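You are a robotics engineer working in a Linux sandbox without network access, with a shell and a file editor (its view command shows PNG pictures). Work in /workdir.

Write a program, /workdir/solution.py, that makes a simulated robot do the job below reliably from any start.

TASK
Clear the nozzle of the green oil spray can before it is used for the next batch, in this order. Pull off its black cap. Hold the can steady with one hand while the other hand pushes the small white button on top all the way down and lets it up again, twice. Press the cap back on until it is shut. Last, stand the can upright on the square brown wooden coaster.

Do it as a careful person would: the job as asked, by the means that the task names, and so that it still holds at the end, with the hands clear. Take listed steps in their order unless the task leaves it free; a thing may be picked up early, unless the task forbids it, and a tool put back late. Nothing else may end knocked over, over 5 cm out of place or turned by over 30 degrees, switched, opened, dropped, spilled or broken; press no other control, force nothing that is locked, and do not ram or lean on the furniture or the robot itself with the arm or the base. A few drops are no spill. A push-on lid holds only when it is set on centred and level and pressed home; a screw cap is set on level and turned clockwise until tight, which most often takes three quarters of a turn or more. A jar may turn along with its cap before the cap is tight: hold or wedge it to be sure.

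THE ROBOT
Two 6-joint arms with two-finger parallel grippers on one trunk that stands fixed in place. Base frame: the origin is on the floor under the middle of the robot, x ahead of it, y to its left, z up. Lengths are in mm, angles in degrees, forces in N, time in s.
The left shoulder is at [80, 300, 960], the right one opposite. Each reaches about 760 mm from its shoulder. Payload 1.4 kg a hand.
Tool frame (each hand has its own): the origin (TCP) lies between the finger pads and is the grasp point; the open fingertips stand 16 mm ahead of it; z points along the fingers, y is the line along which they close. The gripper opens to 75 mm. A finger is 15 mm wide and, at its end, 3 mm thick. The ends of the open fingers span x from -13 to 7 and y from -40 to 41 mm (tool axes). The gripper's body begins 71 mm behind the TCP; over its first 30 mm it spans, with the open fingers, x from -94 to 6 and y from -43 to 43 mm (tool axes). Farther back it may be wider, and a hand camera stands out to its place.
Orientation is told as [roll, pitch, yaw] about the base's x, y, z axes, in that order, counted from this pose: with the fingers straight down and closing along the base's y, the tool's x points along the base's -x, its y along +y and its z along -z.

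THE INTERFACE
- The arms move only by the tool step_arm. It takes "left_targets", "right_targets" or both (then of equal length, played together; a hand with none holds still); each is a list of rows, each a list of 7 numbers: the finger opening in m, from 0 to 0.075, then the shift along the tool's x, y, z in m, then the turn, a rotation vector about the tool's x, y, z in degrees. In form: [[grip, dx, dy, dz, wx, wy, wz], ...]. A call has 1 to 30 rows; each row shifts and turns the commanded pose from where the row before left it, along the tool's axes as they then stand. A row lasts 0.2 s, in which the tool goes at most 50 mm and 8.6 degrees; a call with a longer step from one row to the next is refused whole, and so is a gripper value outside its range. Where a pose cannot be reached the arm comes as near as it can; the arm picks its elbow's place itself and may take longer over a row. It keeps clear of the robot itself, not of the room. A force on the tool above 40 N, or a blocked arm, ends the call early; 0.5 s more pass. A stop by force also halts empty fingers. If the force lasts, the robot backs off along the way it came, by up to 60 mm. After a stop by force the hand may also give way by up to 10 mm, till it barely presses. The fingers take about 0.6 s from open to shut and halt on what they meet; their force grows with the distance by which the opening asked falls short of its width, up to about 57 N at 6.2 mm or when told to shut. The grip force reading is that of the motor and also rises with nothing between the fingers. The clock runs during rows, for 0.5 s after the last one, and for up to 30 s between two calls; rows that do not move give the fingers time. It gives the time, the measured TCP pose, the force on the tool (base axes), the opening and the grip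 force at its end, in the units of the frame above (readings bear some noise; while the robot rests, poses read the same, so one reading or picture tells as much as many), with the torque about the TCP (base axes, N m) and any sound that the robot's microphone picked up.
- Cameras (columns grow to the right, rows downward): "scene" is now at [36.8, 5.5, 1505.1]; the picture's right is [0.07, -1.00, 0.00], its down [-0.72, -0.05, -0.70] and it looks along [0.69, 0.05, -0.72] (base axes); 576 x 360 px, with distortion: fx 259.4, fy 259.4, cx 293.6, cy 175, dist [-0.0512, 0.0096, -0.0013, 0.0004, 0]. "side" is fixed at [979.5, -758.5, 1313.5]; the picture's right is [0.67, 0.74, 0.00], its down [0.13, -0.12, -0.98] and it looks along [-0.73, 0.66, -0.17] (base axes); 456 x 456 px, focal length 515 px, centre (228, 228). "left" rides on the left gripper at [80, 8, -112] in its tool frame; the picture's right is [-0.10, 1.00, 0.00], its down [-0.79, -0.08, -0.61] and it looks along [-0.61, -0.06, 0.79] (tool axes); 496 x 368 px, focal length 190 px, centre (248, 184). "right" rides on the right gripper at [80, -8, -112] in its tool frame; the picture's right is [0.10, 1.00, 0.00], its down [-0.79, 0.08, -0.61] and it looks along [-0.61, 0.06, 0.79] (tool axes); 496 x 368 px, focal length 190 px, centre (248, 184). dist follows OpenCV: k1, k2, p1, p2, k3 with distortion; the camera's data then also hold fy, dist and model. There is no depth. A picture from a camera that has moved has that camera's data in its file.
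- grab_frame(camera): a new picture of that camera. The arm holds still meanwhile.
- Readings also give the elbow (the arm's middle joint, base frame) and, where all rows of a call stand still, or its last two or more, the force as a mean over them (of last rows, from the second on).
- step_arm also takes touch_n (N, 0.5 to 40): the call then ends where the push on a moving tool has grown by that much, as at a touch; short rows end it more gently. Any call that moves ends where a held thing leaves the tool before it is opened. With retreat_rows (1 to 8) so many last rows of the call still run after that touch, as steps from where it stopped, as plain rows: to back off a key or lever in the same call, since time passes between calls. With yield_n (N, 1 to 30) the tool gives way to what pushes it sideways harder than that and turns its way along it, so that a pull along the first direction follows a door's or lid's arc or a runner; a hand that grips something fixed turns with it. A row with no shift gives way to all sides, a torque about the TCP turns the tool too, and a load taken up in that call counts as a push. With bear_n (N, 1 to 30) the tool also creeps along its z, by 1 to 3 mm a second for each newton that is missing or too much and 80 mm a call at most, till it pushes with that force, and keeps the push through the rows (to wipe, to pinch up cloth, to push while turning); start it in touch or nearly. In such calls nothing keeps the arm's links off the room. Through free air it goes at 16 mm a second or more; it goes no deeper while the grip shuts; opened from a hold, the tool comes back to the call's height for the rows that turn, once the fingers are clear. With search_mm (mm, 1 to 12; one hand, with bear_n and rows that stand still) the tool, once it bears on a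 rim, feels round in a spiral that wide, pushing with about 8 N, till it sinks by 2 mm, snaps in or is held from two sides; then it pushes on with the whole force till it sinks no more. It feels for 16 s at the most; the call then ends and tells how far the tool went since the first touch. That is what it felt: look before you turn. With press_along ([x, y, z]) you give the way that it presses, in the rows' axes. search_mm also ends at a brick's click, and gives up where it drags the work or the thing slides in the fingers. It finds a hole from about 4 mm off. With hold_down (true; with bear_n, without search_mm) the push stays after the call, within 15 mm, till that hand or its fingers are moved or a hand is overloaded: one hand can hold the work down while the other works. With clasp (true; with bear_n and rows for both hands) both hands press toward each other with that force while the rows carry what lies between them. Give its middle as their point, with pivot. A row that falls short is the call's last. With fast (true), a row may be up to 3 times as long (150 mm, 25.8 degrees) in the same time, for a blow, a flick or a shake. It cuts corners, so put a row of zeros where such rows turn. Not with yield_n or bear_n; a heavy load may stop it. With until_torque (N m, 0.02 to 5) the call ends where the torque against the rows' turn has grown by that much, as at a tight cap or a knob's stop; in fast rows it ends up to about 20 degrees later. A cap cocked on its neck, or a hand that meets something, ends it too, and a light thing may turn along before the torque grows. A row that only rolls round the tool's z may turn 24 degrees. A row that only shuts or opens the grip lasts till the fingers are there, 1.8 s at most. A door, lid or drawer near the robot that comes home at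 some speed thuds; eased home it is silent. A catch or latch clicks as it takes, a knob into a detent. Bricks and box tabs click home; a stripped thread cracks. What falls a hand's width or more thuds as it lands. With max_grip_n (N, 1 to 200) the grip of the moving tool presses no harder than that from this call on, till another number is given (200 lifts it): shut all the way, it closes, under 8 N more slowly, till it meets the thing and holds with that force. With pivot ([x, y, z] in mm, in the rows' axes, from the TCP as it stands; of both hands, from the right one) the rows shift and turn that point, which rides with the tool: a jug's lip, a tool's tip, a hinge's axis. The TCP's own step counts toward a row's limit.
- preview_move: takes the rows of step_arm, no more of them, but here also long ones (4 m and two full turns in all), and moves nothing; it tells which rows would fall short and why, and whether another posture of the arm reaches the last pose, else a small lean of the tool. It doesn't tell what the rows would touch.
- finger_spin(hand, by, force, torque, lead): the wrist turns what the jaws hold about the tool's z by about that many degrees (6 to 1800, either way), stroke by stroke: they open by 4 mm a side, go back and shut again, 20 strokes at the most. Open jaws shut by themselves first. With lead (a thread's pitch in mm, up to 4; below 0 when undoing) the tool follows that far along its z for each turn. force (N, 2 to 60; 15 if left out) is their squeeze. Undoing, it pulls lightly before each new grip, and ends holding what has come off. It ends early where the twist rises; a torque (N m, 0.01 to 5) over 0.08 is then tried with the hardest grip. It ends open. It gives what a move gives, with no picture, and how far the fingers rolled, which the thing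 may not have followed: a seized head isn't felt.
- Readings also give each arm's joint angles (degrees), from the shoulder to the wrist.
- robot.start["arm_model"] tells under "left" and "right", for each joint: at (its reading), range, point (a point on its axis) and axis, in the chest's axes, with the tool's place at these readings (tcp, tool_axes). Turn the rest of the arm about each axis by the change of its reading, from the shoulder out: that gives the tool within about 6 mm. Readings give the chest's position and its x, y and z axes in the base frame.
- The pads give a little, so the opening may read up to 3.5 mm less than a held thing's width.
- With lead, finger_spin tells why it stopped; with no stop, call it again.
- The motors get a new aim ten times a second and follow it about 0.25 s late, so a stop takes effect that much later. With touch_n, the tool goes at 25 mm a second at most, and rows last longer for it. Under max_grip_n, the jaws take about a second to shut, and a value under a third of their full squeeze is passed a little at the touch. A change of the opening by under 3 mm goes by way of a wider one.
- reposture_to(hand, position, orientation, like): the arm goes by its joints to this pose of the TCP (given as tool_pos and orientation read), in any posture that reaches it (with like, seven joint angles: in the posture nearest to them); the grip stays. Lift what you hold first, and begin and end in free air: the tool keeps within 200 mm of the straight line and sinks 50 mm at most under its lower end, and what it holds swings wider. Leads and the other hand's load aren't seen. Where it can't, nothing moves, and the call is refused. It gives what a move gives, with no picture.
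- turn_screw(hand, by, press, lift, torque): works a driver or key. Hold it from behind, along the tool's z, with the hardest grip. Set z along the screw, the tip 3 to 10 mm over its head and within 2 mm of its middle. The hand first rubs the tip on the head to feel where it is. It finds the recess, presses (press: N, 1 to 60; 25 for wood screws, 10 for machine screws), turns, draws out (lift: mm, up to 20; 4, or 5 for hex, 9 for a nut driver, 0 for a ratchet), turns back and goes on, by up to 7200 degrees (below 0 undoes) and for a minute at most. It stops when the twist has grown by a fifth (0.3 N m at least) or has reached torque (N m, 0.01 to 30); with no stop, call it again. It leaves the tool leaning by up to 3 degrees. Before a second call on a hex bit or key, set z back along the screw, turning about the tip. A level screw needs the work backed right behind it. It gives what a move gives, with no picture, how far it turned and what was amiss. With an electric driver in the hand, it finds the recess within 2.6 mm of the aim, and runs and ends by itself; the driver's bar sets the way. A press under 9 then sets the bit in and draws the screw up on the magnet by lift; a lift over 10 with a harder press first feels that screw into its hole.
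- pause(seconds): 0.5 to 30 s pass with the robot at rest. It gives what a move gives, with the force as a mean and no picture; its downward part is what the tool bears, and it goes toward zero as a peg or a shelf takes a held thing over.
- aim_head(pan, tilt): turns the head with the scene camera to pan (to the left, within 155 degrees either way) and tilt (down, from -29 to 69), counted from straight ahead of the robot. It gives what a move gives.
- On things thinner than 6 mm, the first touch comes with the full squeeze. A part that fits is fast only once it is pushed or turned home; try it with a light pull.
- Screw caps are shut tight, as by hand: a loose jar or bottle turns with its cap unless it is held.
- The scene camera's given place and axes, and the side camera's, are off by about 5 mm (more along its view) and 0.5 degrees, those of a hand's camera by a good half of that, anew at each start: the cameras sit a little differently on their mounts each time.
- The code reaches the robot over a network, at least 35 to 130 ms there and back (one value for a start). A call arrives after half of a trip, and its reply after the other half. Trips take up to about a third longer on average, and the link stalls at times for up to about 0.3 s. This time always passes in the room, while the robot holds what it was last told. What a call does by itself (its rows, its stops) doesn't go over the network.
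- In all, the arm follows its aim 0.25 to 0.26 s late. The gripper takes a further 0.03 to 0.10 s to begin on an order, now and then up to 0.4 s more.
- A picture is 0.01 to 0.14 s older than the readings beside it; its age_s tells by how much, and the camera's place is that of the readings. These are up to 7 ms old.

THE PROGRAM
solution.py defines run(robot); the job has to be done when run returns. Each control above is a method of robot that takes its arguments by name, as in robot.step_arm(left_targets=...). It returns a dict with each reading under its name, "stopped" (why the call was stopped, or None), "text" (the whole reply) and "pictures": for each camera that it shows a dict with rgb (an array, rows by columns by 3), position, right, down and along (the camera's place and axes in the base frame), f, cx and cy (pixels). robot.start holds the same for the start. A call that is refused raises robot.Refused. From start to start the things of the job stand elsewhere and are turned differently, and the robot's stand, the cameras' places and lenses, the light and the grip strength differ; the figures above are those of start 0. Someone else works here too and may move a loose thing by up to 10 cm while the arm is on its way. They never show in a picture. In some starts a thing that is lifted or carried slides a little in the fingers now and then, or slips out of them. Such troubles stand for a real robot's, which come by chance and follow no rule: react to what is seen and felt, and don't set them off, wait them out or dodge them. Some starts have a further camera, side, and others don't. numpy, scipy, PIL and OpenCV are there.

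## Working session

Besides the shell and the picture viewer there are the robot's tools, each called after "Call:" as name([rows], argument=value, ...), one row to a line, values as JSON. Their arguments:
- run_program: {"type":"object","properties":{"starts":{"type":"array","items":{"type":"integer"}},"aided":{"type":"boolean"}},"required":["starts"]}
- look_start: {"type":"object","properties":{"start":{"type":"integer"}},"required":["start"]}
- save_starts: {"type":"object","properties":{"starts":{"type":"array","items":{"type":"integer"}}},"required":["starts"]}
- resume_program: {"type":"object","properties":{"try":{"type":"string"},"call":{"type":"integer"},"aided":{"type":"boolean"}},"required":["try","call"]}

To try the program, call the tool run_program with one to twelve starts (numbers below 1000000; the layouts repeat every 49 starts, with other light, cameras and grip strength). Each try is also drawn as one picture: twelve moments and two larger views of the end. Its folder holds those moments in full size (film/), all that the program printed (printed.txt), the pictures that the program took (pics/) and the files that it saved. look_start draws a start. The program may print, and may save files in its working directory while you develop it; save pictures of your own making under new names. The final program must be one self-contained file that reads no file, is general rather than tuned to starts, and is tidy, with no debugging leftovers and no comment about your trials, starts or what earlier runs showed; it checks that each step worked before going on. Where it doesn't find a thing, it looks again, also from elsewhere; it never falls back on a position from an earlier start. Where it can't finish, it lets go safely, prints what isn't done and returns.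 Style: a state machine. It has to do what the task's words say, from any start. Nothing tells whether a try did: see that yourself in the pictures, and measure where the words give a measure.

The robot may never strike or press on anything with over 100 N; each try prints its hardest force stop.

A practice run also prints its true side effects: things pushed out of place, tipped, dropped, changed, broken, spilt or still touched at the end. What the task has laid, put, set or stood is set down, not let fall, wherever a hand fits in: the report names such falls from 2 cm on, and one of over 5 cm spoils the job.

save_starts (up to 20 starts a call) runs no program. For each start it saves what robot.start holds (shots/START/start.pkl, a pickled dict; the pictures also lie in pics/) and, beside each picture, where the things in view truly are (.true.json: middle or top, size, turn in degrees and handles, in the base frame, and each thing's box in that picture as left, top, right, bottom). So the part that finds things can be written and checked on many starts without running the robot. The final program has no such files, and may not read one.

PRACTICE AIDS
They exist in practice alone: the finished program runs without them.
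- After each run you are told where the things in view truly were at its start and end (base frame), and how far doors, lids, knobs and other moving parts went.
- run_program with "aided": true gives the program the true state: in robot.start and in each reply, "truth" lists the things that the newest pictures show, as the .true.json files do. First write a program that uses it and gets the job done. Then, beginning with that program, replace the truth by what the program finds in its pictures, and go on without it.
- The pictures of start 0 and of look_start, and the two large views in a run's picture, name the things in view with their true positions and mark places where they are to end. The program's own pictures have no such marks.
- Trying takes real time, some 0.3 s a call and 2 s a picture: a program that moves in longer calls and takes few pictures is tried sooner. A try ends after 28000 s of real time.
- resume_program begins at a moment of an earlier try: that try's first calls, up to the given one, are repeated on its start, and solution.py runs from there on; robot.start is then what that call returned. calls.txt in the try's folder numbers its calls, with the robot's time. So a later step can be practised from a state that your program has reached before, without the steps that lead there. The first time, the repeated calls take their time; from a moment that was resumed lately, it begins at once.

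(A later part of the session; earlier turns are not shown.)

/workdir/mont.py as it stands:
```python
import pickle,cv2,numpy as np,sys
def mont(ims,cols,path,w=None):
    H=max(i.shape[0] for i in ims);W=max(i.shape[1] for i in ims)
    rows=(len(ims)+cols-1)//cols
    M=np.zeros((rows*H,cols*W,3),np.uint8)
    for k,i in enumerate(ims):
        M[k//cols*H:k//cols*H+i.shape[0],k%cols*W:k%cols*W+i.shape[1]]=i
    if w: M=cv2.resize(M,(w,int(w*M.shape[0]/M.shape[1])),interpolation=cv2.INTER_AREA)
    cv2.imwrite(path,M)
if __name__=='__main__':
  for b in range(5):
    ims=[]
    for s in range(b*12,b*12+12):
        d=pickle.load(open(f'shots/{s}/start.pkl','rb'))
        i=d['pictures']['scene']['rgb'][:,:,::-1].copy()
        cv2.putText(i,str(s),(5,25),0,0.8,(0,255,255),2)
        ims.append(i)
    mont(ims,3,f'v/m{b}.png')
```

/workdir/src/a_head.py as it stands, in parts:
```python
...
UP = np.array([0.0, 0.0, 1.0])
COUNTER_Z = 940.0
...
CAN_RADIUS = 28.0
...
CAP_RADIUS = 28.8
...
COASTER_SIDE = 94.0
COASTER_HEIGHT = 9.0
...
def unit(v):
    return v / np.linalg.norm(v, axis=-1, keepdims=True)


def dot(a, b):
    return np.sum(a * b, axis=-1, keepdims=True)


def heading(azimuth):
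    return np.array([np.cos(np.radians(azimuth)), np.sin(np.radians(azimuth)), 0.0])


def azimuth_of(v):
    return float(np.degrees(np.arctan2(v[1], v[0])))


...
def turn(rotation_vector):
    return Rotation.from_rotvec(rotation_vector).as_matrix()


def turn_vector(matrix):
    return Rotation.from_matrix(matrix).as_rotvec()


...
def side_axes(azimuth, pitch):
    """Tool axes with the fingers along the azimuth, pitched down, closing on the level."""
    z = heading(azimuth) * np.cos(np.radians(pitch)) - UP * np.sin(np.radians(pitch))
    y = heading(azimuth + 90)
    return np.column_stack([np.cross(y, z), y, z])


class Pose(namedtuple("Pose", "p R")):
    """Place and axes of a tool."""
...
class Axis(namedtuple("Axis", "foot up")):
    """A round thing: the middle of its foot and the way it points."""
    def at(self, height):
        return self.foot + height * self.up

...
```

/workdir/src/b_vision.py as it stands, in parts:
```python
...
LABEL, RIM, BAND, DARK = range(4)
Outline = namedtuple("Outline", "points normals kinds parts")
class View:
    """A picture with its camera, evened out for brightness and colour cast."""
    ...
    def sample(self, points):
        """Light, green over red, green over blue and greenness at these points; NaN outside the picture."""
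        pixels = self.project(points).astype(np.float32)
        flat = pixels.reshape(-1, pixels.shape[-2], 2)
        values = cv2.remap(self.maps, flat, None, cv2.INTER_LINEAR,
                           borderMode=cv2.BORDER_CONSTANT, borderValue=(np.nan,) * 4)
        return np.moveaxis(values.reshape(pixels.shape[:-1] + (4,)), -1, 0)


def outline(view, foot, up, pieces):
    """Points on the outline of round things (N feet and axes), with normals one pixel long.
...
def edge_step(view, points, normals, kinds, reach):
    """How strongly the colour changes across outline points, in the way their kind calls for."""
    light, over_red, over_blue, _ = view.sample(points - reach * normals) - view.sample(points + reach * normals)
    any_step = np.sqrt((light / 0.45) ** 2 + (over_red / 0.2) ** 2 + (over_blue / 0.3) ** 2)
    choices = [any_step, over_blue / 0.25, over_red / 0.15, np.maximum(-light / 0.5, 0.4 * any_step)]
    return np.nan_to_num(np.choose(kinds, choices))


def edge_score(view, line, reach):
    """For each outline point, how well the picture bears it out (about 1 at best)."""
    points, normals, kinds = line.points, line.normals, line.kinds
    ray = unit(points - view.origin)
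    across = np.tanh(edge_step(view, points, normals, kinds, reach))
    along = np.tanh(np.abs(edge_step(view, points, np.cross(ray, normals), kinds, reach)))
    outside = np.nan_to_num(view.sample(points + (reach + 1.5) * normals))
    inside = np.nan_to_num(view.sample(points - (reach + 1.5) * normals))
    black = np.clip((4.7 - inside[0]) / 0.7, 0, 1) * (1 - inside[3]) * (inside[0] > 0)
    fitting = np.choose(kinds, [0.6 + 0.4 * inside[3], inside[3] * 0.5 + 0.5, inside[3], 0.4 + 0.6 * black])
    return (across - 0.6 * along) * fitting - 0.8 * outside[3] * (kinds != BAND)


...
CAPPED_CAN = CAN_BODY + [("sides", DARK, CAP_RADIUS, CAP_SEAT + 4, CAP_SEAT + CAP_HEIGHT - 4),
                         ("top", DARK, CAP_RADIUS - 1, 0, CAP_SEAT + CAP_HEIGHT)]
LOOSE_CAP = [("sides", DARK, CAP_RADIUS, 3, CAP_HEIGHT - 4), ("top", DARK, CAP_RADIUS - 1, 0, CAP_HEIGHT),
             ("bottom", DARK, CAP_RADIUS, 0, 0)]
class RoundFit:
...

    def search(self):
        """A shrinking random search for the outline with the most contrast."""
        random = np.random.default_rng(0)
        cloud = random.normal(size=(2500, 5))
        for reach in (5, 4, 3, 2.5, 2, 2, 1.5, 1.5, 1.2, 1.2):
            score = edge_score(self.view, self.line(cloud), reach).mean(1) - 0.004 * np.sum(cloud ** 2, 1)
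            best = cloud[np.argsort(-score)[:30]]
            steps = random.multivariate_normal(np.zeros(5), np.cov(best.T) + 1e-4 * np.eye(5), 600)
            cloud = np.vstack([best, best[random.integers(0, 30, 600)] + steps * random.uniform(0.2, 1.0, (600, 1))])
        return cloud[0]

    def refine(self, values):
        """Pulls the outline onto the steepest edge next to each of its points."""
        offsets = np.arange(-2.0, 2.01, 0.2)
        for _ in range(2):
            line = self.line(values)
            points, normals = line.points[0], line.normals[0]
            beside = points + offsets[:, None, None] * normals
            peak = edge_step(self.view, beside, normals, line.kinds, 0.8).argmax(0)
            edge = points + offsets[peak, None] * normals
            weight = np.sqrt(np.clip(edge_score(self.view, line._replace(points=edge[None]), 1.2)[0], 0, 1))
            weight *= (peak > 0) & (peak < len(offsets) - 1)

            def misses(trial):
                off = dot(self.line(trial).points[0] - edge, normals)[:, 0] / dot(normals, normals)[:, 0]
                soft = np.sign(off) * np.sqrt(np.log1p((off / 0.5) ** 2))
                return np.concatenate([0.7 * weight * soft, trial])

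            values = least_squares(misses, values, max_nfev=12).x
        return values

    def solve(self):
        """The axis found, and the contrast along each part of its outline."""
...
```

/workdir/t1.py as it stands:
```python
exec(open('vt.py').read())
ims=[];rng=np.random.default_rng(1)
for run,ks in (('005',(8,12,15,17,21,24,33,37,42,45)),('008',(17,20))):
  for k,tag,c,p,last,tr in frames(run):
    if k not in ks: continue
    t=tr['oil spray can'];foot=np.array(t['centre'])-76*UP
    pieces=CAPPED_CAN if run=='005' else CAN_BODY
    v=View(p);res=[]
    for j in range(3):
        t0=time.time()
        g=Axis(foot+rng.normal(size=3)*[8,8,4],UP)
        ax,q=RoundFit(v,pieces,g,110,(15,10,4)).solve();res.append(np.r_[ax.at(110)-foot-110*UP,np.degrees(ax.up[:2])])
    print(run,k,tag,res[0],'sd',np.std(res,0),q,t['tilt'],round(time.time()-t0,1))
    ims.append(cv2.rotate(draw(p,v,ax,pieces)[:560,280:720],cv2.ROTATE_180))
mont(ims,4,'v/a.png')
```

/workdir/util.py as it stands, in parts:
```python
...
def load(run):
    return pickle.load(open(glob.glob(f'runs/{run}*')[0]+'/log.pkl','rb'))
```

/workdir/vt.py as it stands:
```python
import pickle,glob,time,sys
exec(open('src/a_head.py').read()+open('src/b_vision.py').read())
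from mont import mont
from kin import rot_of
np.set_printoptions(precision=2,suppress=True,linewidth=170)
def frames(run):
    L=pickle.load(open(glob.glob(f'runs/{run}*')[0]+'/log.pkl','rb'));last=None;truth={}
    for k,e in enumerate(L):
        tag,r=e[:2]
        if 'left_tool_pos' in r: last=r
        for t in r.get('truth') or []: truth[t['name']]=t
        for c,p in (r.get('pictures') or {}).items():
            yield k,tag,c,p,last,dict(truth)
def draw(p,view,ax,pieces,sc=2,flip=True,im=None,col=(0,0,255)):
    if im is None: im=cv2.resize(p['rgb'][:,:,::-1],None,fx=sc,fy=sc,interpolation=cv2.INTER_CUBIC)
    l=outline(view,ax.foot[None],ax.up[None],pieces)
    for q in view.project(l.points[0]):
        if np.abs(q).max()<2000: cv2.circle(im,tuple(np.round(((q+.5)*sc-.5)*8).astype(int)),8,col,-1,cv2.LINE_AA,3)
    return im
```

View /workdir/v/a.png

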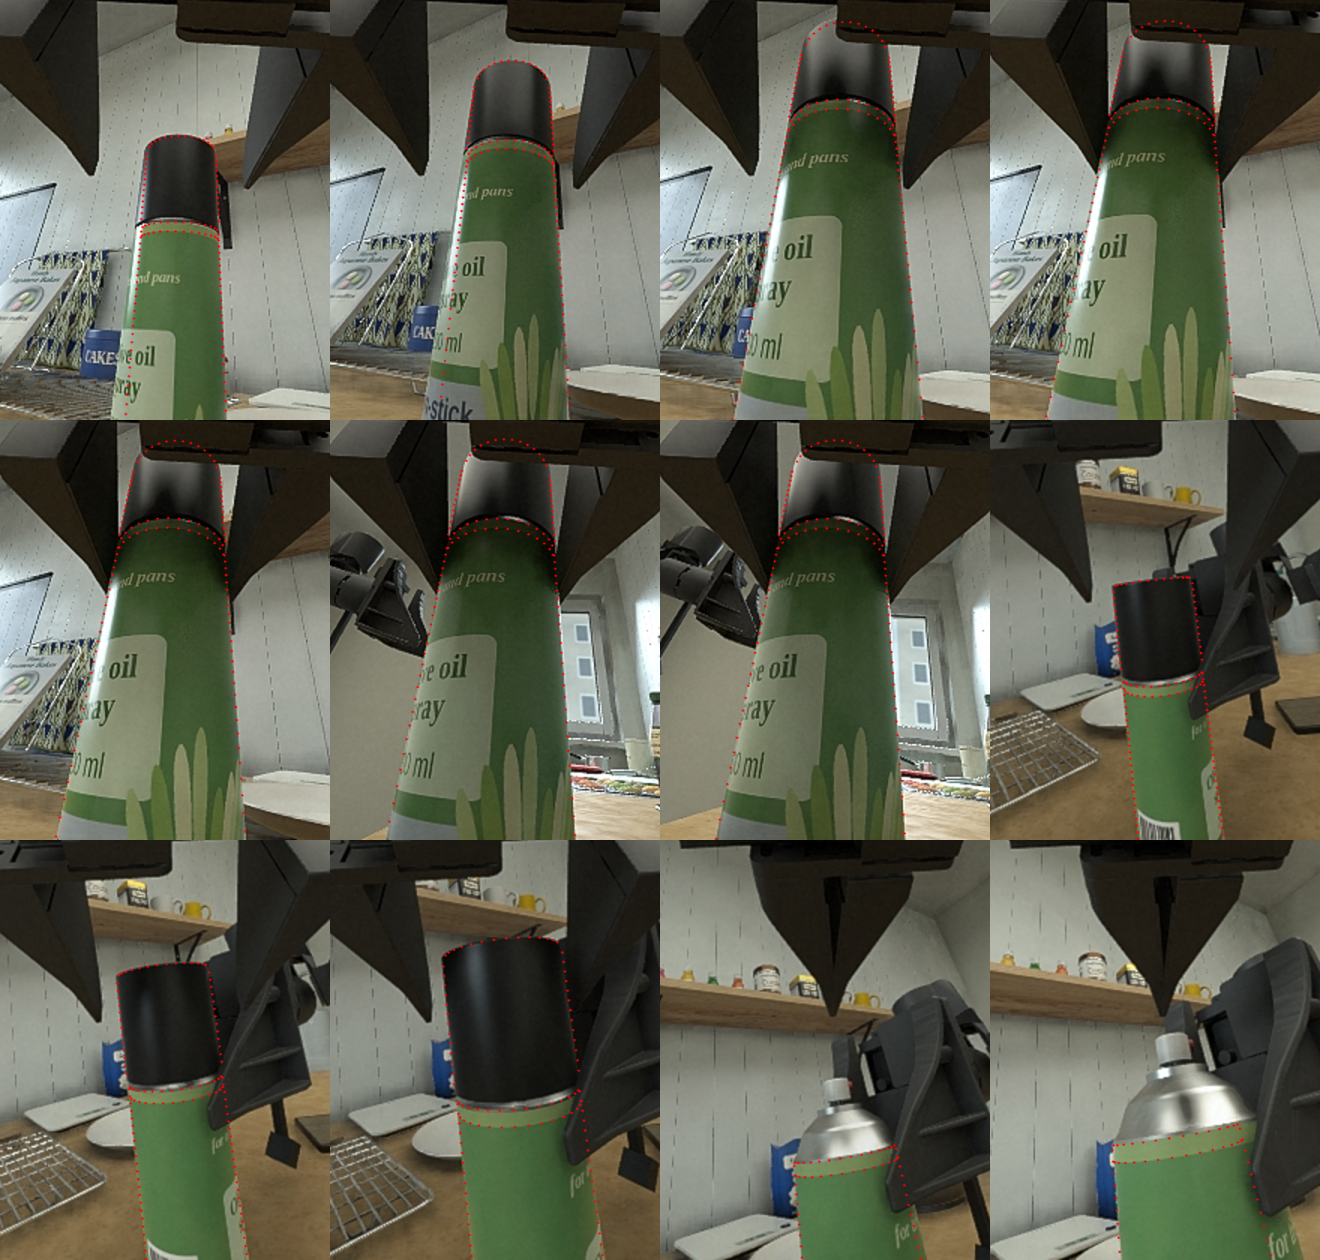

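```bash
cd /workdir; python - <<'E'
s=open('src/b_vision.py').read()
a=s.index('    def search(self)');b=s.index('    def refine')
s=s[:a]+'''    def values_of(self, foot, up):
        lean = up @ self.frame
        shift = (foot + self.height * up - self.guess.at(self.height)) @ self.frame
        return np.column_stack([shift, lean[:, :2] / lean[:, 2:]]) / self.spread

    def score(self, cloud, reach):
        return edge_score(self.view, self.line(cloud), reach).mean(1) - 0.003 * np.sum(cloud ** 2, 1)

    def side_planes(self, sign):
        """Normals of the planes through the camera and the best straight edges near one side of the guess."""
        sides = [piece for piece in self.pieces if piece[0] == "sides"]
        line = outline(self.view, self.guess.foot[None], self.guess.up[None], sides)
        chosen = line.parts % 2 == (sign > 0)
        points, normals = line.points[0, chosen], line.normals[0, chosen]
        pixel = np.linalg.norm(normals, axis=1, keepdims=True)
        step, normals = np.median(pixel) / 2, normals / pixel
        count = int(min(3 * self.spread[0], 40) / step)
        offsets = np.arange(-count, count + 1) * step
        beside = Outline(points + offsets[:, None, None] * normals, normals * pixel, line.kinds[chosen], None)
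        table = edge_score(self.view, beside, 1.2)
        ends = np.arange(len(offsets))
        share = (points - points[0]) @ self.guess.up / ((points[-1] - points[0]) @ self.guess.up)
        sums = sum(table[np.rint(ends[:, None] * (1 - t) + ends * t).astype(int), k] for k, t in enumerate(share))
        lean = (offsets[:, None] - offsets) / np.linalg.norm(points[-1] - points[0]) / self.spread[3]
        sums = (sums / len(share) - 0.008 * lean ** 2).astype(np.float32)
        low, high = np.nonzero(sums == cv2.dilate(sums, np.ones((5, 5))))
        best = np.argsort(-sums[low, high])[:14]
        inward = (sides[0][2] - sides[-1][2]) * normals[-1]
        planes = unit(np.cross(points[0] + offsets[low[best], None] * normals[0] - self.view.origin,
                               points[-1] + inward + offsets[high[best], None] * normals[-1] - self.view.origin))
        return planes * np.sign(planes @ normals[0])[:, None]

    def side_pairs(self):
        """The axes that pairs of straight edges call for, each at several heights."""
        first, second = self.side_planes(-1), self.side_planes(1)
        first, second = np.repeat(first, len(second), 0), np.tile(second, (len(first), 1))
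        up = unit(np.cross(first, second) + 1e-9)
        up *= np.sign(up @ self.guess.up)[:, None]
        on_axis = self.view.origin - self.pieces[0][2] * (first + second) / np.maximum(1 + dot(first, second), 1e-3)
        foot = on_axis + (dot(self.guess.at(self.height) - on_axis, up) - self.height) * up
        values = self.values_of(foot, up)
        values = values[np.argsort(np.sum(values ** 2, 1))[:100]]
        heights = np.outer(np.linspace(-2.5, 2.5, 31), [0, 0, 1, 0, 0])
        return (values[:, None] + heights).reshape(-1, 5)

    def narrow(self, cloud, reaches):
        """A shrinking random search for the outline that the picture bears out best."""
        random = np.random.default_rng(0)
        for reach in reaches:
            best = cloud[np.argsort(-self.score(cloud, reach))[:20]]
            steps = random.multivariate_normal(np.zeros(5), np.cov(best.T) + 1e-3 * np.eye(5), 400)
            cloud = np.vstack([best, best[random.integers(0, 20, 400)] + steps * random.uniform(0.1, 1.0, (400, 1))])
        return cloud[0]

    def search(self):
        scattered = np.random.default_rng(0).normal(size=(1500, 5))
        found = np.array([self.narrow(scattered, (5, 4, 3, 2, 1.5, 1.2, 1.2)),
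                          self.narrow(self.side_pairs(), (1.5, 1.2, 1.2, 1.2))])
        return found[self.score(found, 1.2).argmax()]

'''+s[b:]
s=s.replace('any_step = np.sqrt((light / 0.45) ** 2 + (over_red / 0.2) ** 2 + (over_blue / 0.3) ** 2)','any_step = np.sqrt((light / 0.25) ** 2 + (over_red / 0.15) ** 2 + (over_blue / 0.2) ** 2)')
s=s.replace('np.maximum(-light / 0.5, 0.4 * any_step)','np.maximum(-light / 0.35, 0.3 * any_step)')
s=s.replace('[0.6 + 0.4 * inside[3],','[0.85 + 0.15 * inside[3],').replace('0.4 + 0.6 * black','0.6 + 0.4 * black')
s+='''
def counter_grid(x_range, y_range, step, height=COUNTER_Z):
    x, y = np.meshgrid(np.arange(*x_range, step), np.arange(*y_range, step), indexing="ij")
    return np.dstack([x, y, np.full(x.shape, height)])


def best_upright(view, pieces, feet, body):
    """Of the given places on the counter, where an upright round thing fits best, and how well.

    body(feet) tells how much the thing's inside looks the part there, from 0 to 1.
    """
    feet = feet[np.argsort(-body(feet))[:1500]]
    for step, reach in ((1.5, 2.0), (0.5, 1.2), (0.0, 1.2)):
        line = outline(view, feet, np.tile(UP, (len(feet), 1)), pieces)
        score = edge_score(view, line, reach).mean(1) * np.minimum(2 * body(feet), 1)
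        best = feet[score.argmax()]
        feet = best + step * counter_grid((-5, 6), (-5, 6), 1, 0).reshape(-1, 3)
    return Axis(best, UP), float(score.max())


def front_face(view, feet, radius, heights):
    """The maps on the side of upright round things that faces the camera."""
    near = unit((view.origin - feet) * [1, 1, 0])
    side = np.cross(UP, near)
    points = [feet + radius * (np.cos(a) * near + np.sin(a) * side) + h * UP for a in (-0.7, 0, 0.7) for h in heights]
    return np.nan_to_num(view.sample(np.stack(points, 1)))


def blackness(maps):
    return np.mean(np.clip((4.3 - maps[0]) / 0.6, 0, 1) * (maps[0] > 0) * (1 - maps[3]), 1)


def find_can(view):
    """The capped can standing on the counter: a green body under a black top."""
    def body(feet):
        green = front_face(view, feet, CAN_RADIUS, (50, 70, 90, 105, 118))[3].mean(1)
        return green * blackness(front_face(view, feet, CAP_RADIUS, (145, 165, 185)))

    foot_arc = [("bottom", LABEL, CAN_RADIUS, 0, 0)]
    feet = counter_grid((300, 900), (-560, 560), 4).reshape(-1, 3)
    can, score = best_upright(view, CAPPED_CAN + foot_arc, feet, body)
    return can, score


def find_cap(view, near):
    """The cap standing on the counter, within 15 cm of a place."""
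    def body(feet):
        return blackness(front_face(view, feet, CAP_RADIUS, (8, 22, 38, 54)))

    feet = counter_grid((near[0] - 150, near[0] + 150), (near[1] - 150, near[1] + 150), 3).reshape(-1, 3)
    return best_upright(view, LOOSE_CAP, feet, body)


def square_score(view, middles, yaws, reach):
    """How well each side of a dark square shows against the lighter counter (N by 4)."""
    angles = np.radians(yaws[:, None] + [0, 90, 180, 270])
    out = np.dstack([np.cos(angles), np.sin(angles), 0 * angles])[:, :, None]
    along = np.cross(UP, out)
    points = middles[:, None, None] + out * COASTER_SIDE / 2 + along * np.linspace(-40, 40, 9)[:, None]
    points = points + UP * COASTER_HEIGHT * (dot(out, view.origin - points) < 0)
    shape = (len(middles), 36, 3)
    rim = view.sample((points - reach * out).reshape(shape))
    around = view.sample((points + reach * out).reshape(shape))
    face = view.sample((points - 22 * out - 0.4 * along * dot(along, points - middles[:, None, None])).reshape(shape))
    step = np.tanh((around[0] - rim[0]) / 0.7) * np.clip((around[0] - face[0]) / 0.3, 0, 1)
    brown = np.clip((face[2] - face[1] - 0.12) / 0.15, 0, 1) * np.clip((around[2] - around[1] - 0.25) / 0.2, 0, 1)
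    return np.nan_to_num(step * brown).reshape(-1, 4, 9).mean(2)


def find_coaster(view):
    """The middle of the square brown coaster, and how well it shows."""
    feet = counter_grid((300, 900), (-560, 400), 6).reshape(-1, 3)
    face = view.sample(feet[:, None] + counter_grid((-24, 25), (-24, 25), 24, 9).reshape(-1, 3))
    ring = view.sample(feet[:, None] + np.array([78 * heading(a) for a in range(0, 360, 30)]))
    darker = np.nan_to_num(np.median(ring[0], 1) - face[0].mean(1) - face[0].std(1))
    brown = np.clip(np.nan_to_num(face[2] - face[1] - 0.12) / 0.15, 0, 1).mean(1)
    feet = feet[np.argsort(-np.minimum(darker, 0.6) * brown)[:400]]
    middles, yaws = np.repeat(feet, 12, 0), np.tile(np.arange(0, 90, 7.5), len(feet))
    nudges = np.stack(np.meshgrid(*[np.arange(-3, 4)] * 3), -1).reshape(-1, 3)
    for step, reach in ((1.5, 7), (0.5, 4), (0.0, 4)):
        score = square_score(view, middles, yaws, reach).mean(1)
        middle, yaw = middles[score.argmax()], yaws[score.argmax()]
        middles, yaws = middle + step * nudges * [1, 1, 0], yaw + step * nudges[:, 2]
    return middle, float(score.max())


def find_edge(view):
    """The x of the counter's front edge: where its wood colour begins."""
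    maps = view.sample(counter_grid((250, 700), (-200, 260), 2))
    woody = np.nan_to_num(np.clip(-maps[1], 0, 0.3) + 0.5 * np.clip(maps[2], 0, 0.6)) * (maps[0] > 3.6)
    profile = np.median(woody, 1)
    rise = [profile[k:k + 25].mean() - profile[k - 10:k].mean() for k in range(10, len(profile) - 25)]
    return 250 + 2.0 * (10 + int(np.argmax(rise))), float(max(rise))

'''
open('src/b_vision.py','w').write(s)
E
python t1.py; cat > t4.py <<'E'
exec(open('vt.py').read())
import json
for s in range(49):
    d=pickle.load(open(f'shots/{s}/start.pkl','rb'));p=d['pictures']['scene'];v=View(p)
    T={t['name']:np.array(t['centre']) for t in json.load(open(f'shots/{s}/pics/000_scene.true.json'))['things']}
    t0=time.time();can,q=find_can(v);co,q2=find_coaster(v);e,q3=find_edge(v)
    c=T.get('oil spray can',np.zeros(3));k=T.get('wooden coaster',np.zeros(3))
    print(s,c[:2].astype(int),(can.foot-c)[:2].round().astype(int),round(q,2),'|',k[:2].astype(int),(co-k)[:2].round().astype(int),round(q2,2),'|',int(e),round(q3,2),round(time.time()-t0,1))
E
python t4.py
```

```text
005 8 pre:right [22.74  2.87  0.07 -3.25  0.01] sd [0.07 0.05 0.05 0.13 0.08] [0.4  0.72 0.52 0.6  0.88 0.33 0.38] 0 0.8
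005 12 pre2:right [ 8.21 -2.79 -4.89 -0.7   2.33] sd [0.04 0.01 0.03 0.02 0.01] [0.47 0.8  0.43 0.61 0.86 0.87 0.71] 0 0.7
005 15 in:right [ 6.77 -3.46 -5.63  1.38  3.07] sd [0.02 0.01 0.03 0.01 0.  ] [0.58 0.71 0.39 0.62 0.87 0.89 0.11] 0 0.7
005 17 grip:right [ 6.21 -2.67 -5.17  1.12  3.34] sd [0.06 0.03 0.06 0.01 0.01] [0.43 0.65 0.42 0.64 0.77 0.91 0.19] 0 0.7
005 21 lift:right [ 7.81 -2.14 -3.13  3.78  4.65] sd [0.02 0.01 0.03 0.04 0.02] [0.49 0.66 0.46 0.59 0.77 0.87 0.18] 3 0.7
005 24 carry:right [ 3.94 -4.95 -0.79 -2.63  1.91] sd [0.   0.01 0.02 0.   0.02] [0.44 0.57 0.43 0.59 0.31 0.9  0.15] 2 0.7
005 33 down:right [ 3.73 -4.76 -1.4  -4.21  0.93] sd [0.   0.01 0.02 0.   0.02] [0.42 0.61 0.45 0.49 0.34 0.91 0.13] 3 0.7
005 37 pre:left [-0.44 -3.62  0.28  0.52  1.87] sd [0.07 0.02 0.08 0.15 0.08] [0.68 0.47 0.55 0.44 0.84 0.44 0.73] 3 0.6
005 42 pre2:left [-1.76 -3.71  0.9   0.42  1.88] sd [0.09 0.05 0.02 0.1  0.03] [0.63 0.46 0.52 0.45 0.89 0.29 0.87] 3 0.7
005 45 in:left [-3.89 -5.47  1.87  0.61  1.77] sd [0.06 0.04 0.01 0.03 0.04] [0.42 0.28 0.55 0.5  0.81 0.41 0.6 ] 3 0.7
008 17 pre:left [-2.62 -6.1   1.42  0.58  3.23] sd [3.41 1.72 0.3  0.1  0.08] [0.27 0.09 0.6  0.53] 2 0.5
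008 20 over:left [  6.68 -11.25   1.6    0.23   3.  ] sd [4.45 2.1  0.22 0.24 0.02] [0.22 0.03 0.61 0.62] 2 0.5Traceback (most recent call last):
  File "/workdir/t4.py", line 6, in <module>
    t0=time.time();can,q=find_can(v);co,q2=find_coaster(v);e,q3=find_edge(v)
                         ~~~~~~~~^^^
  File "<string>", line 352, in find_can
  File "<string>", line 323, in best_upright
  File "<string>", line 347, in body
  File "<string>", line 337, in front_face
  File "<string>", line 132, in sample
cv2.error: OpenCV(4.12.0) /io/opencv/modules/imgproc/src/imgwarp.cpp:1713: error: (-215:Assertion failed) dst.cols < SHRT_MAX && dst.rows < SHRT_MAX && src.cols < SHRT_MAX && src.rows < SHRT_MAX in function 'remap'
```

```bash
cd /workdir; python - <<'E'
s=open('src/b_vision.py').read()
s=s.replace('''        flat = pixels.reshape(-1, pixels.shape[-2], 2)
''','''        count = pixels.size // 2
        flat = np.resize(pixels, (count // 256 + 1, 256, 2))
''').replace('values.reshape(pixels.shape[:-1] + (4,))','values.reshape(-1, 4)[:count].reshape(pixels.shape[:-1] + (4,))')
open('src/b_vision.py','w').write(s)
E
python t4.py
```

```text
0 [565 -15] [-2  2] 0.66 | [ 510 -204] [1 4] 0.53 | 350 0.23 0.4
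1 [548 131] [-4  0] 0.7 | [553 -94] [-4  2] 0.45 | 438 0.23 0.4
2 [568  90] [-4 -8] 0.67 | [ 511 -225] [ 0 -4] 0.42 | 348 0.22 0.3
3 [466  72] [-3  0] 0.69 | [ 565 -168] [-4 -2] 0.41 | 346 0.23 0.3
4 [535 204] [-8 -4] 0.67 | [481 -41] [-8 -4] 0.3 | 340 0.23 0.4
5 [583 135] [-2  0] 0.69 | [661 -75] [-1  0] 0.4 | 440 0.22 0.4
6 [506  13] [ 7 18] 0.67 | [ 585 -300] [ 8 16] 0.36 | 394 0.22 0.3
7 [ 463 -118] [-6 -3] 0.71 | [ 423 -263] [-5 -2] 0.26 | 342 0.2 0.3
8 [595 150] [14 10] 0.64 | [ 660 -148] [14  8] 0.27 | 448 0.22 0.2
9 [673  70] [-3  6] 0.65 | [ 546 -200] [4 6] 0.39 | 442 0.23 0.3
10 [ 592 -116] [2 0] 0.67 | [ 474 -108] [1 0] 0.28 | 346 0.21 0.4
11 [472  54] [2 2] 0.71 | [ 515 -220] [ 2 -1] 0.44 | 348 0.24 0.6
12 [536 198] [ 0 -2] 0.69 | [ 562 -228] [0 0] 0.47 | 444 0.23 0.4
13 [580 110] [-6 -7] 0.66 | [ 592 -111] [-5 -3] 0.57 | 440 0.23 0.4
14 [463 -78] [-4  2] 0.68 | [ 430 -198] [ -4 -14] 0.27 | 346 0.2 0.4
15 [518 116] [ 4 12] 0.73 | [ 484 -122] [ 4 14] 0.17 | 396 0.21 0.3
16 [492  29] [-9  6] 0.71 | [ 539 -251] [-9  6] 0.25 | 384 0.22 0.4
17 [425 105] [8 0] 0.71 | [ 583 -131] [8 0] 0.48 | 354 0.21 0.3
18 [602  -7] [ 4 -8] 0.72 | [ 613 -122] [ 4 -9] 0.58 | 446 0.24 0.6
19 [563 194] [-13  -4] 0.67 | [ 476 -182] [-12  -5] 0.39 | 336 0.23 0.4
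20 [636 211] [-11   0] 0.62 | [ 535 -186] [-8  6] 0.35 | 436 0.21 0.4
21 [615 145] [-6  2] 0.66 | [ 631 -333] [-2  6] 0.51 | 440 0.22 0.4
22 [512  77] [-6  2] 0.73 | [584 -84] [-8  2] 0.48 | 436 0.23 0.3
23 [583 157] [2 6] 0.69 | [ 534 -133] [0 8] 0.39 | 350 0.24 0.4
24 [609  57] [ 2 12] 0.68 | [643 -84] [ 2 12] 0.45 | 490 0.23 0.3
25 [553 -64] [1 4] 0.71 | [ 482 -274] [0 4] 0.45 | 348 0.25 0.4
26 [550 129] [-10  -5] 0.68 | [ 517 -108] [-4 -6] 0.37 | 388 0.22 0.4
27 [474  -1] [-8  1] 0.72 | [ 455 -262] [-8  2] 0.51 | 342 0.23 0.4
28 [445  -5] [-6  0] 0.71 | [ 572 -274] [-8  0] 0.5 | 342 0.23 0.3
29 [583 142] [-12   6] 0.69 | [579 -54] [-14   8] 0.47 | 430 0.24 0.4
30 [569 119] [-18  -1] 0.66 | [495 -93] [-13   3] 0.5 | 386 0.23 0.4
31 [570  26] [0 6] 0.64 | [ 459 -311] [0 8] 0.29 | 348 0.22 0.3
32 [ 550 -139] [4 8] 0.71 | [ 584 -301] [6 8] 0.36 | 396 0.24 0.4
33 [570 131] [-6 -5] 0.71 | [621 -31] [-5 -4] 0.51 | 392 0.23 0.5
34 [491 101] [1 2] 0.7 | [ 503 -242] [ 2 -4] 0.26 | 392 0.24 0.4
35 [584 125] [-4  0] 0.67 | [519 -67] [-5  0] 0.37 | 344 0.22 0.3
36 [466 -35] [3 6] 0.68 | [ 429 -278] [6 4] 0.31 | 348 0.24 0.4
37 [544 194] [-4 10] 0.65 | [ 577 -154] [ 0 10] 0.62 | 348 0.23 0.3
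38 [604  97] [-6 11] 0.68 | [ 650 -102] [-5 13] 0.42 | 486 0.23 0.3
39 [618 242] [ 3 -9] 0.7 | [ 646 -144] [  2 -10] 0.58 | 442 0.23 0.4
40 [577 -93] [-2  2] 0.69 | [ 544 -254] [0 2] 0.39 | 344 0.2 0.4
41 [493  50] [ 7 -4] 0.68 | [ 535 -188] [11 -5] 0.37 | 402 0.24 0.4
42 [526 163] [ 0 -6] 0.67 | [ 520 -124] [ 6 -6] 0.45 | 350 0.22 0.4
43 [554 192] [-5 -6] 0.66 | [ 567 -167] [-6 -5] 0.54 | 344 0.24 0.4
44 [599 103] [-12   3] 0.7 | [ 427 -152] [-6  6] 0.44 | 340 0.23 0.4
45 [577  86] [-2 -2] 0.67 | [479 -37] [-2  0] 0.26 | 392 0.22 0.4
46 [430 125] [-10  -8] 0.69 | [ 404 -216] [-12  -3] 0.37 | 338 0.25 0.4
47 [596 111] [-2 -5] 0.7 | [ 660 -214] [ 0 -6] 0.58 | 444 0.23 0.5
48 [578  96] [ 4 -6] 0.62 | [ 569 -211] [-2 -2] 0.44 | 352 0.22 0.4
```

```bash
cd /workdir; cat > src/c_arm.py <<'E'

# ---------------------------------------------------------------- arms

class Kinematics:
    """The six joints of one arm, from the robot's own model. Angles are in radians here."""

    JOINTS = [0, 1, 3, 4, 5, 6]
    STIFFNESS = np.array([80.0, 80.0, 80.0, 10.0, 10.0, 10.0])  # N m per radian
    USUAL = np.radians([0, 30, 80, 20, 90, 0])

    def __init__(self, model, chest):
        self.rest = np.radians(model["at"])[self.JOINTS]
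        self.limits = np.radians(model["range"])[self.JOINTS]
        self.points = np.array(model["point"])[self.JOINTS] + chest
        self.axes = unit(np.array(model["axis"])[self.JOINTS])
        self.tool = Pose(np.array(model["tcp"]) + chest, turn(turn_vector(np.array(model["tool_axes"]).T)))
        self.base = self.points[0]

    def forward(self, joints):
        """The tool's pose, and its Jacobian (mm and radians)."""
        R, shift, axes, points = np.eye(3), np.zeros(3), [], []
        for point, axis, own in zip(self.points, self.axes, turn(self.axes * (joints - self.rest)[:, None])):
            axes.append(R @ axis)
            points.append(shift + R @ point)
            shift, R = shift + R @ (point - own @ point), R @ own
        pose = Pose(shift + R @ self.tool.p, R @ self.tool.R)
        return pose, np.hstack([np.cross(axes, pose.p - np.array(points)), axes]).T

    def inverse(self, pose):
        """Joint angles for a pose, or None where it is out of reach."""
        joints, scale = self.USUAL.copy(), np.array([1, 1, 1, 200, 200, 200.0])
        for _ in range(40):
            reached, jacobian = self.forward(joints)
            miss = np.concatenate([pose.p - reached.p, turn_vector(pose.R @ reached.R.T)]) * scale
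            if np.linalg.norm(miss) < 0.2:
                return joints
            jacobian = jacobian * scale[:, None]
            step = np.linalg.solve(jacobian.T @ jacobian + 20 * np.eye(6), jacobian.T @ miss)
            joints = np.clip(joints + step * min(1, 0.5 / np.abs(step).max()), *self.limits.T)
        return None

    def margin(self, pose):
        """Degrees left to the nearest joint limit or to the stretched elbow; -1 out of reach."""
        joints = self.inverse(pose)
        if joints is None:
            return -1.0
        room = np.degrees(np.minimum(joints - self.limits[:, 0], self.limits[:, 1] - joints))
        return float(min(room.min(), np.degrees(joints[2]) - 20))

    def straining(self, pose, force):
        """The pose to command so that the soft joints, held at the given pose, exert this force."""
        joints = self.inverse(pose)
        if joints is None or not np.any(force):
            return pose
        before, jacobian = self.forward(joints)
        after, _ = self.forward(joints + jacobian[:3].T @ force / 1000 / self.STIFFNESS)
        return Pose(pose.p + after.p - before.p, after.R @ before.R.T @ pose.R)

    def radial(self, place):
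        return azimuth_of(place - self.base)

E
cat > t5.py <<'E'
import pickle,time
exec(open('src/a_head.py').read()+open('src/c_arm.py').read())
np.set_printoptions(precision=0,suppress=True,linewidth=170)
d=pickle.load(open('shots/0/start.pkl','rb'))
K={h:Kinematics(d['arm_model'][h],np.array(d['chest position'])) for h in('left','right')}
def P(x,y,z,az,p): return Pose(np.array([x,y,z],float),side_axes(az,p))
t=time.time()
for x in (410,455,505,550):
  for y in (60,110,160,210):
    L=[round(min(K['left'].margin(P(x,y,1116,az,30)),K['left'].margin(P(x,y,1160,az,25))+10)) for az in(-30,-45,-60,-75,-90)]
    R=[round(K['right'].margin(P(x,y,1050,az,6))) for az in(70,80,90,100,110,120)]
    lag=[round(np.linalg.norm(K['left'].straining(P(x,y,1116,az,30),-10*UP).p-[x,y,1116])) for az in(-30,-45,-60,-75,-90)]
    lagr=[round(np.linalg.norm(K['right'].straining(P(x,y,1050,az,6),-10*UP).p-[x,y,1050])) for az in(70,90,110)]
    print(x,y,'L',L,'R',R,'lag',lag,lagr)
print(time.time()-t)
E
python t5.py
```

```text
410 60 L [60, 59, 54, 42, 20] R [54, 40, 28, 17, 7, -1] lag [80, 78, 69, 57, 48] [94, 70, 56]
410 110 L [59, 57, 49, 34, 8] R [59, 46, 34, 22, 12, 4] lag [78, 73, 62, 50, 42] [104, 80, 61]
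410 160 L [57, 53, 43, 23, -1] R [61, 51, 39, 27, 16, 7] lag [75, 66, 54, 44, 0] [113, 90, 69]
410 210 L [55, 48, 33, 8, -1] R [64, 56, 43, 31, 20, -1] lag [70, 59, 47, 39, 0] [121, 101, 78]
455 60 L [60, 58, 52, 38, 9] R [50, 37, 25, 15, 6, -1] lag [83, 80, 71, 59, 50] [95, 71, 62]
455 110 L [60, 57, 48, 31, -1] R [56, 43, 31, 20, 10, -1] lag [81, 75, 64, 53, 0] [105, 81, 65]
455 160 L [59, 54, 42, 20, -1] R [60, 48, 36, 24, 14, -1] lag [78, 69, 57, 47, 0] [114, 91, 72]
455 210 L [57, 49, 33, 6, -1] R [60, 52, 40, 28, -1, -1] lag [73, 62, 51, 43, 0] [123, 101, 79]
505 60 L [59, 56, 48, 29, -1] R [46, 34, 23, 12, -1, -1] lag [88, 83, 73, 62, 0] [97, 74, 0]
505 110 L [59, 55, 44, 23, -1] R [52, 39, 28, 17, -1, -1] lag [85, 78, 67, 56, 0] [107, 83, 0]
505 160 L [59, 53, 39, 13, -1] R [57, 44, 32, 21, -1, -1] lag [81, 72, 61, 51, 0] [116, 93, 0]
505 210 L [57, 48, 31, -1, -1] R [45, 37, 22, -1, -1, -1] lag [77, 66, 55, 0, 0] [125, 103, 0]
550 60 L [46, 42, 29, -1, -1] R [44, 32, 21, 11, -1, -1] lag [91, 86, 75, 0, 0] [100, 77, 0]
550 110 L [53, 47, 33, -1, -1] R [49, 37, 26, -1, -1, -1] lag [88, 81, 70, 0, 0] [109, 86, 0]
550 160 L [56, 49, 32, -1, -1] R [43, 33, 12, -1, -1, -1] lag [85, 76, 64, 0, 0] [119, 95, 0]
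550 210 L [55, 46, 26, -1, -1] R [25, 6, -1, -1, -1, -1] lag [81, 70, 59, 0, 0] [128, 0, 0]
0.767554759979248
```

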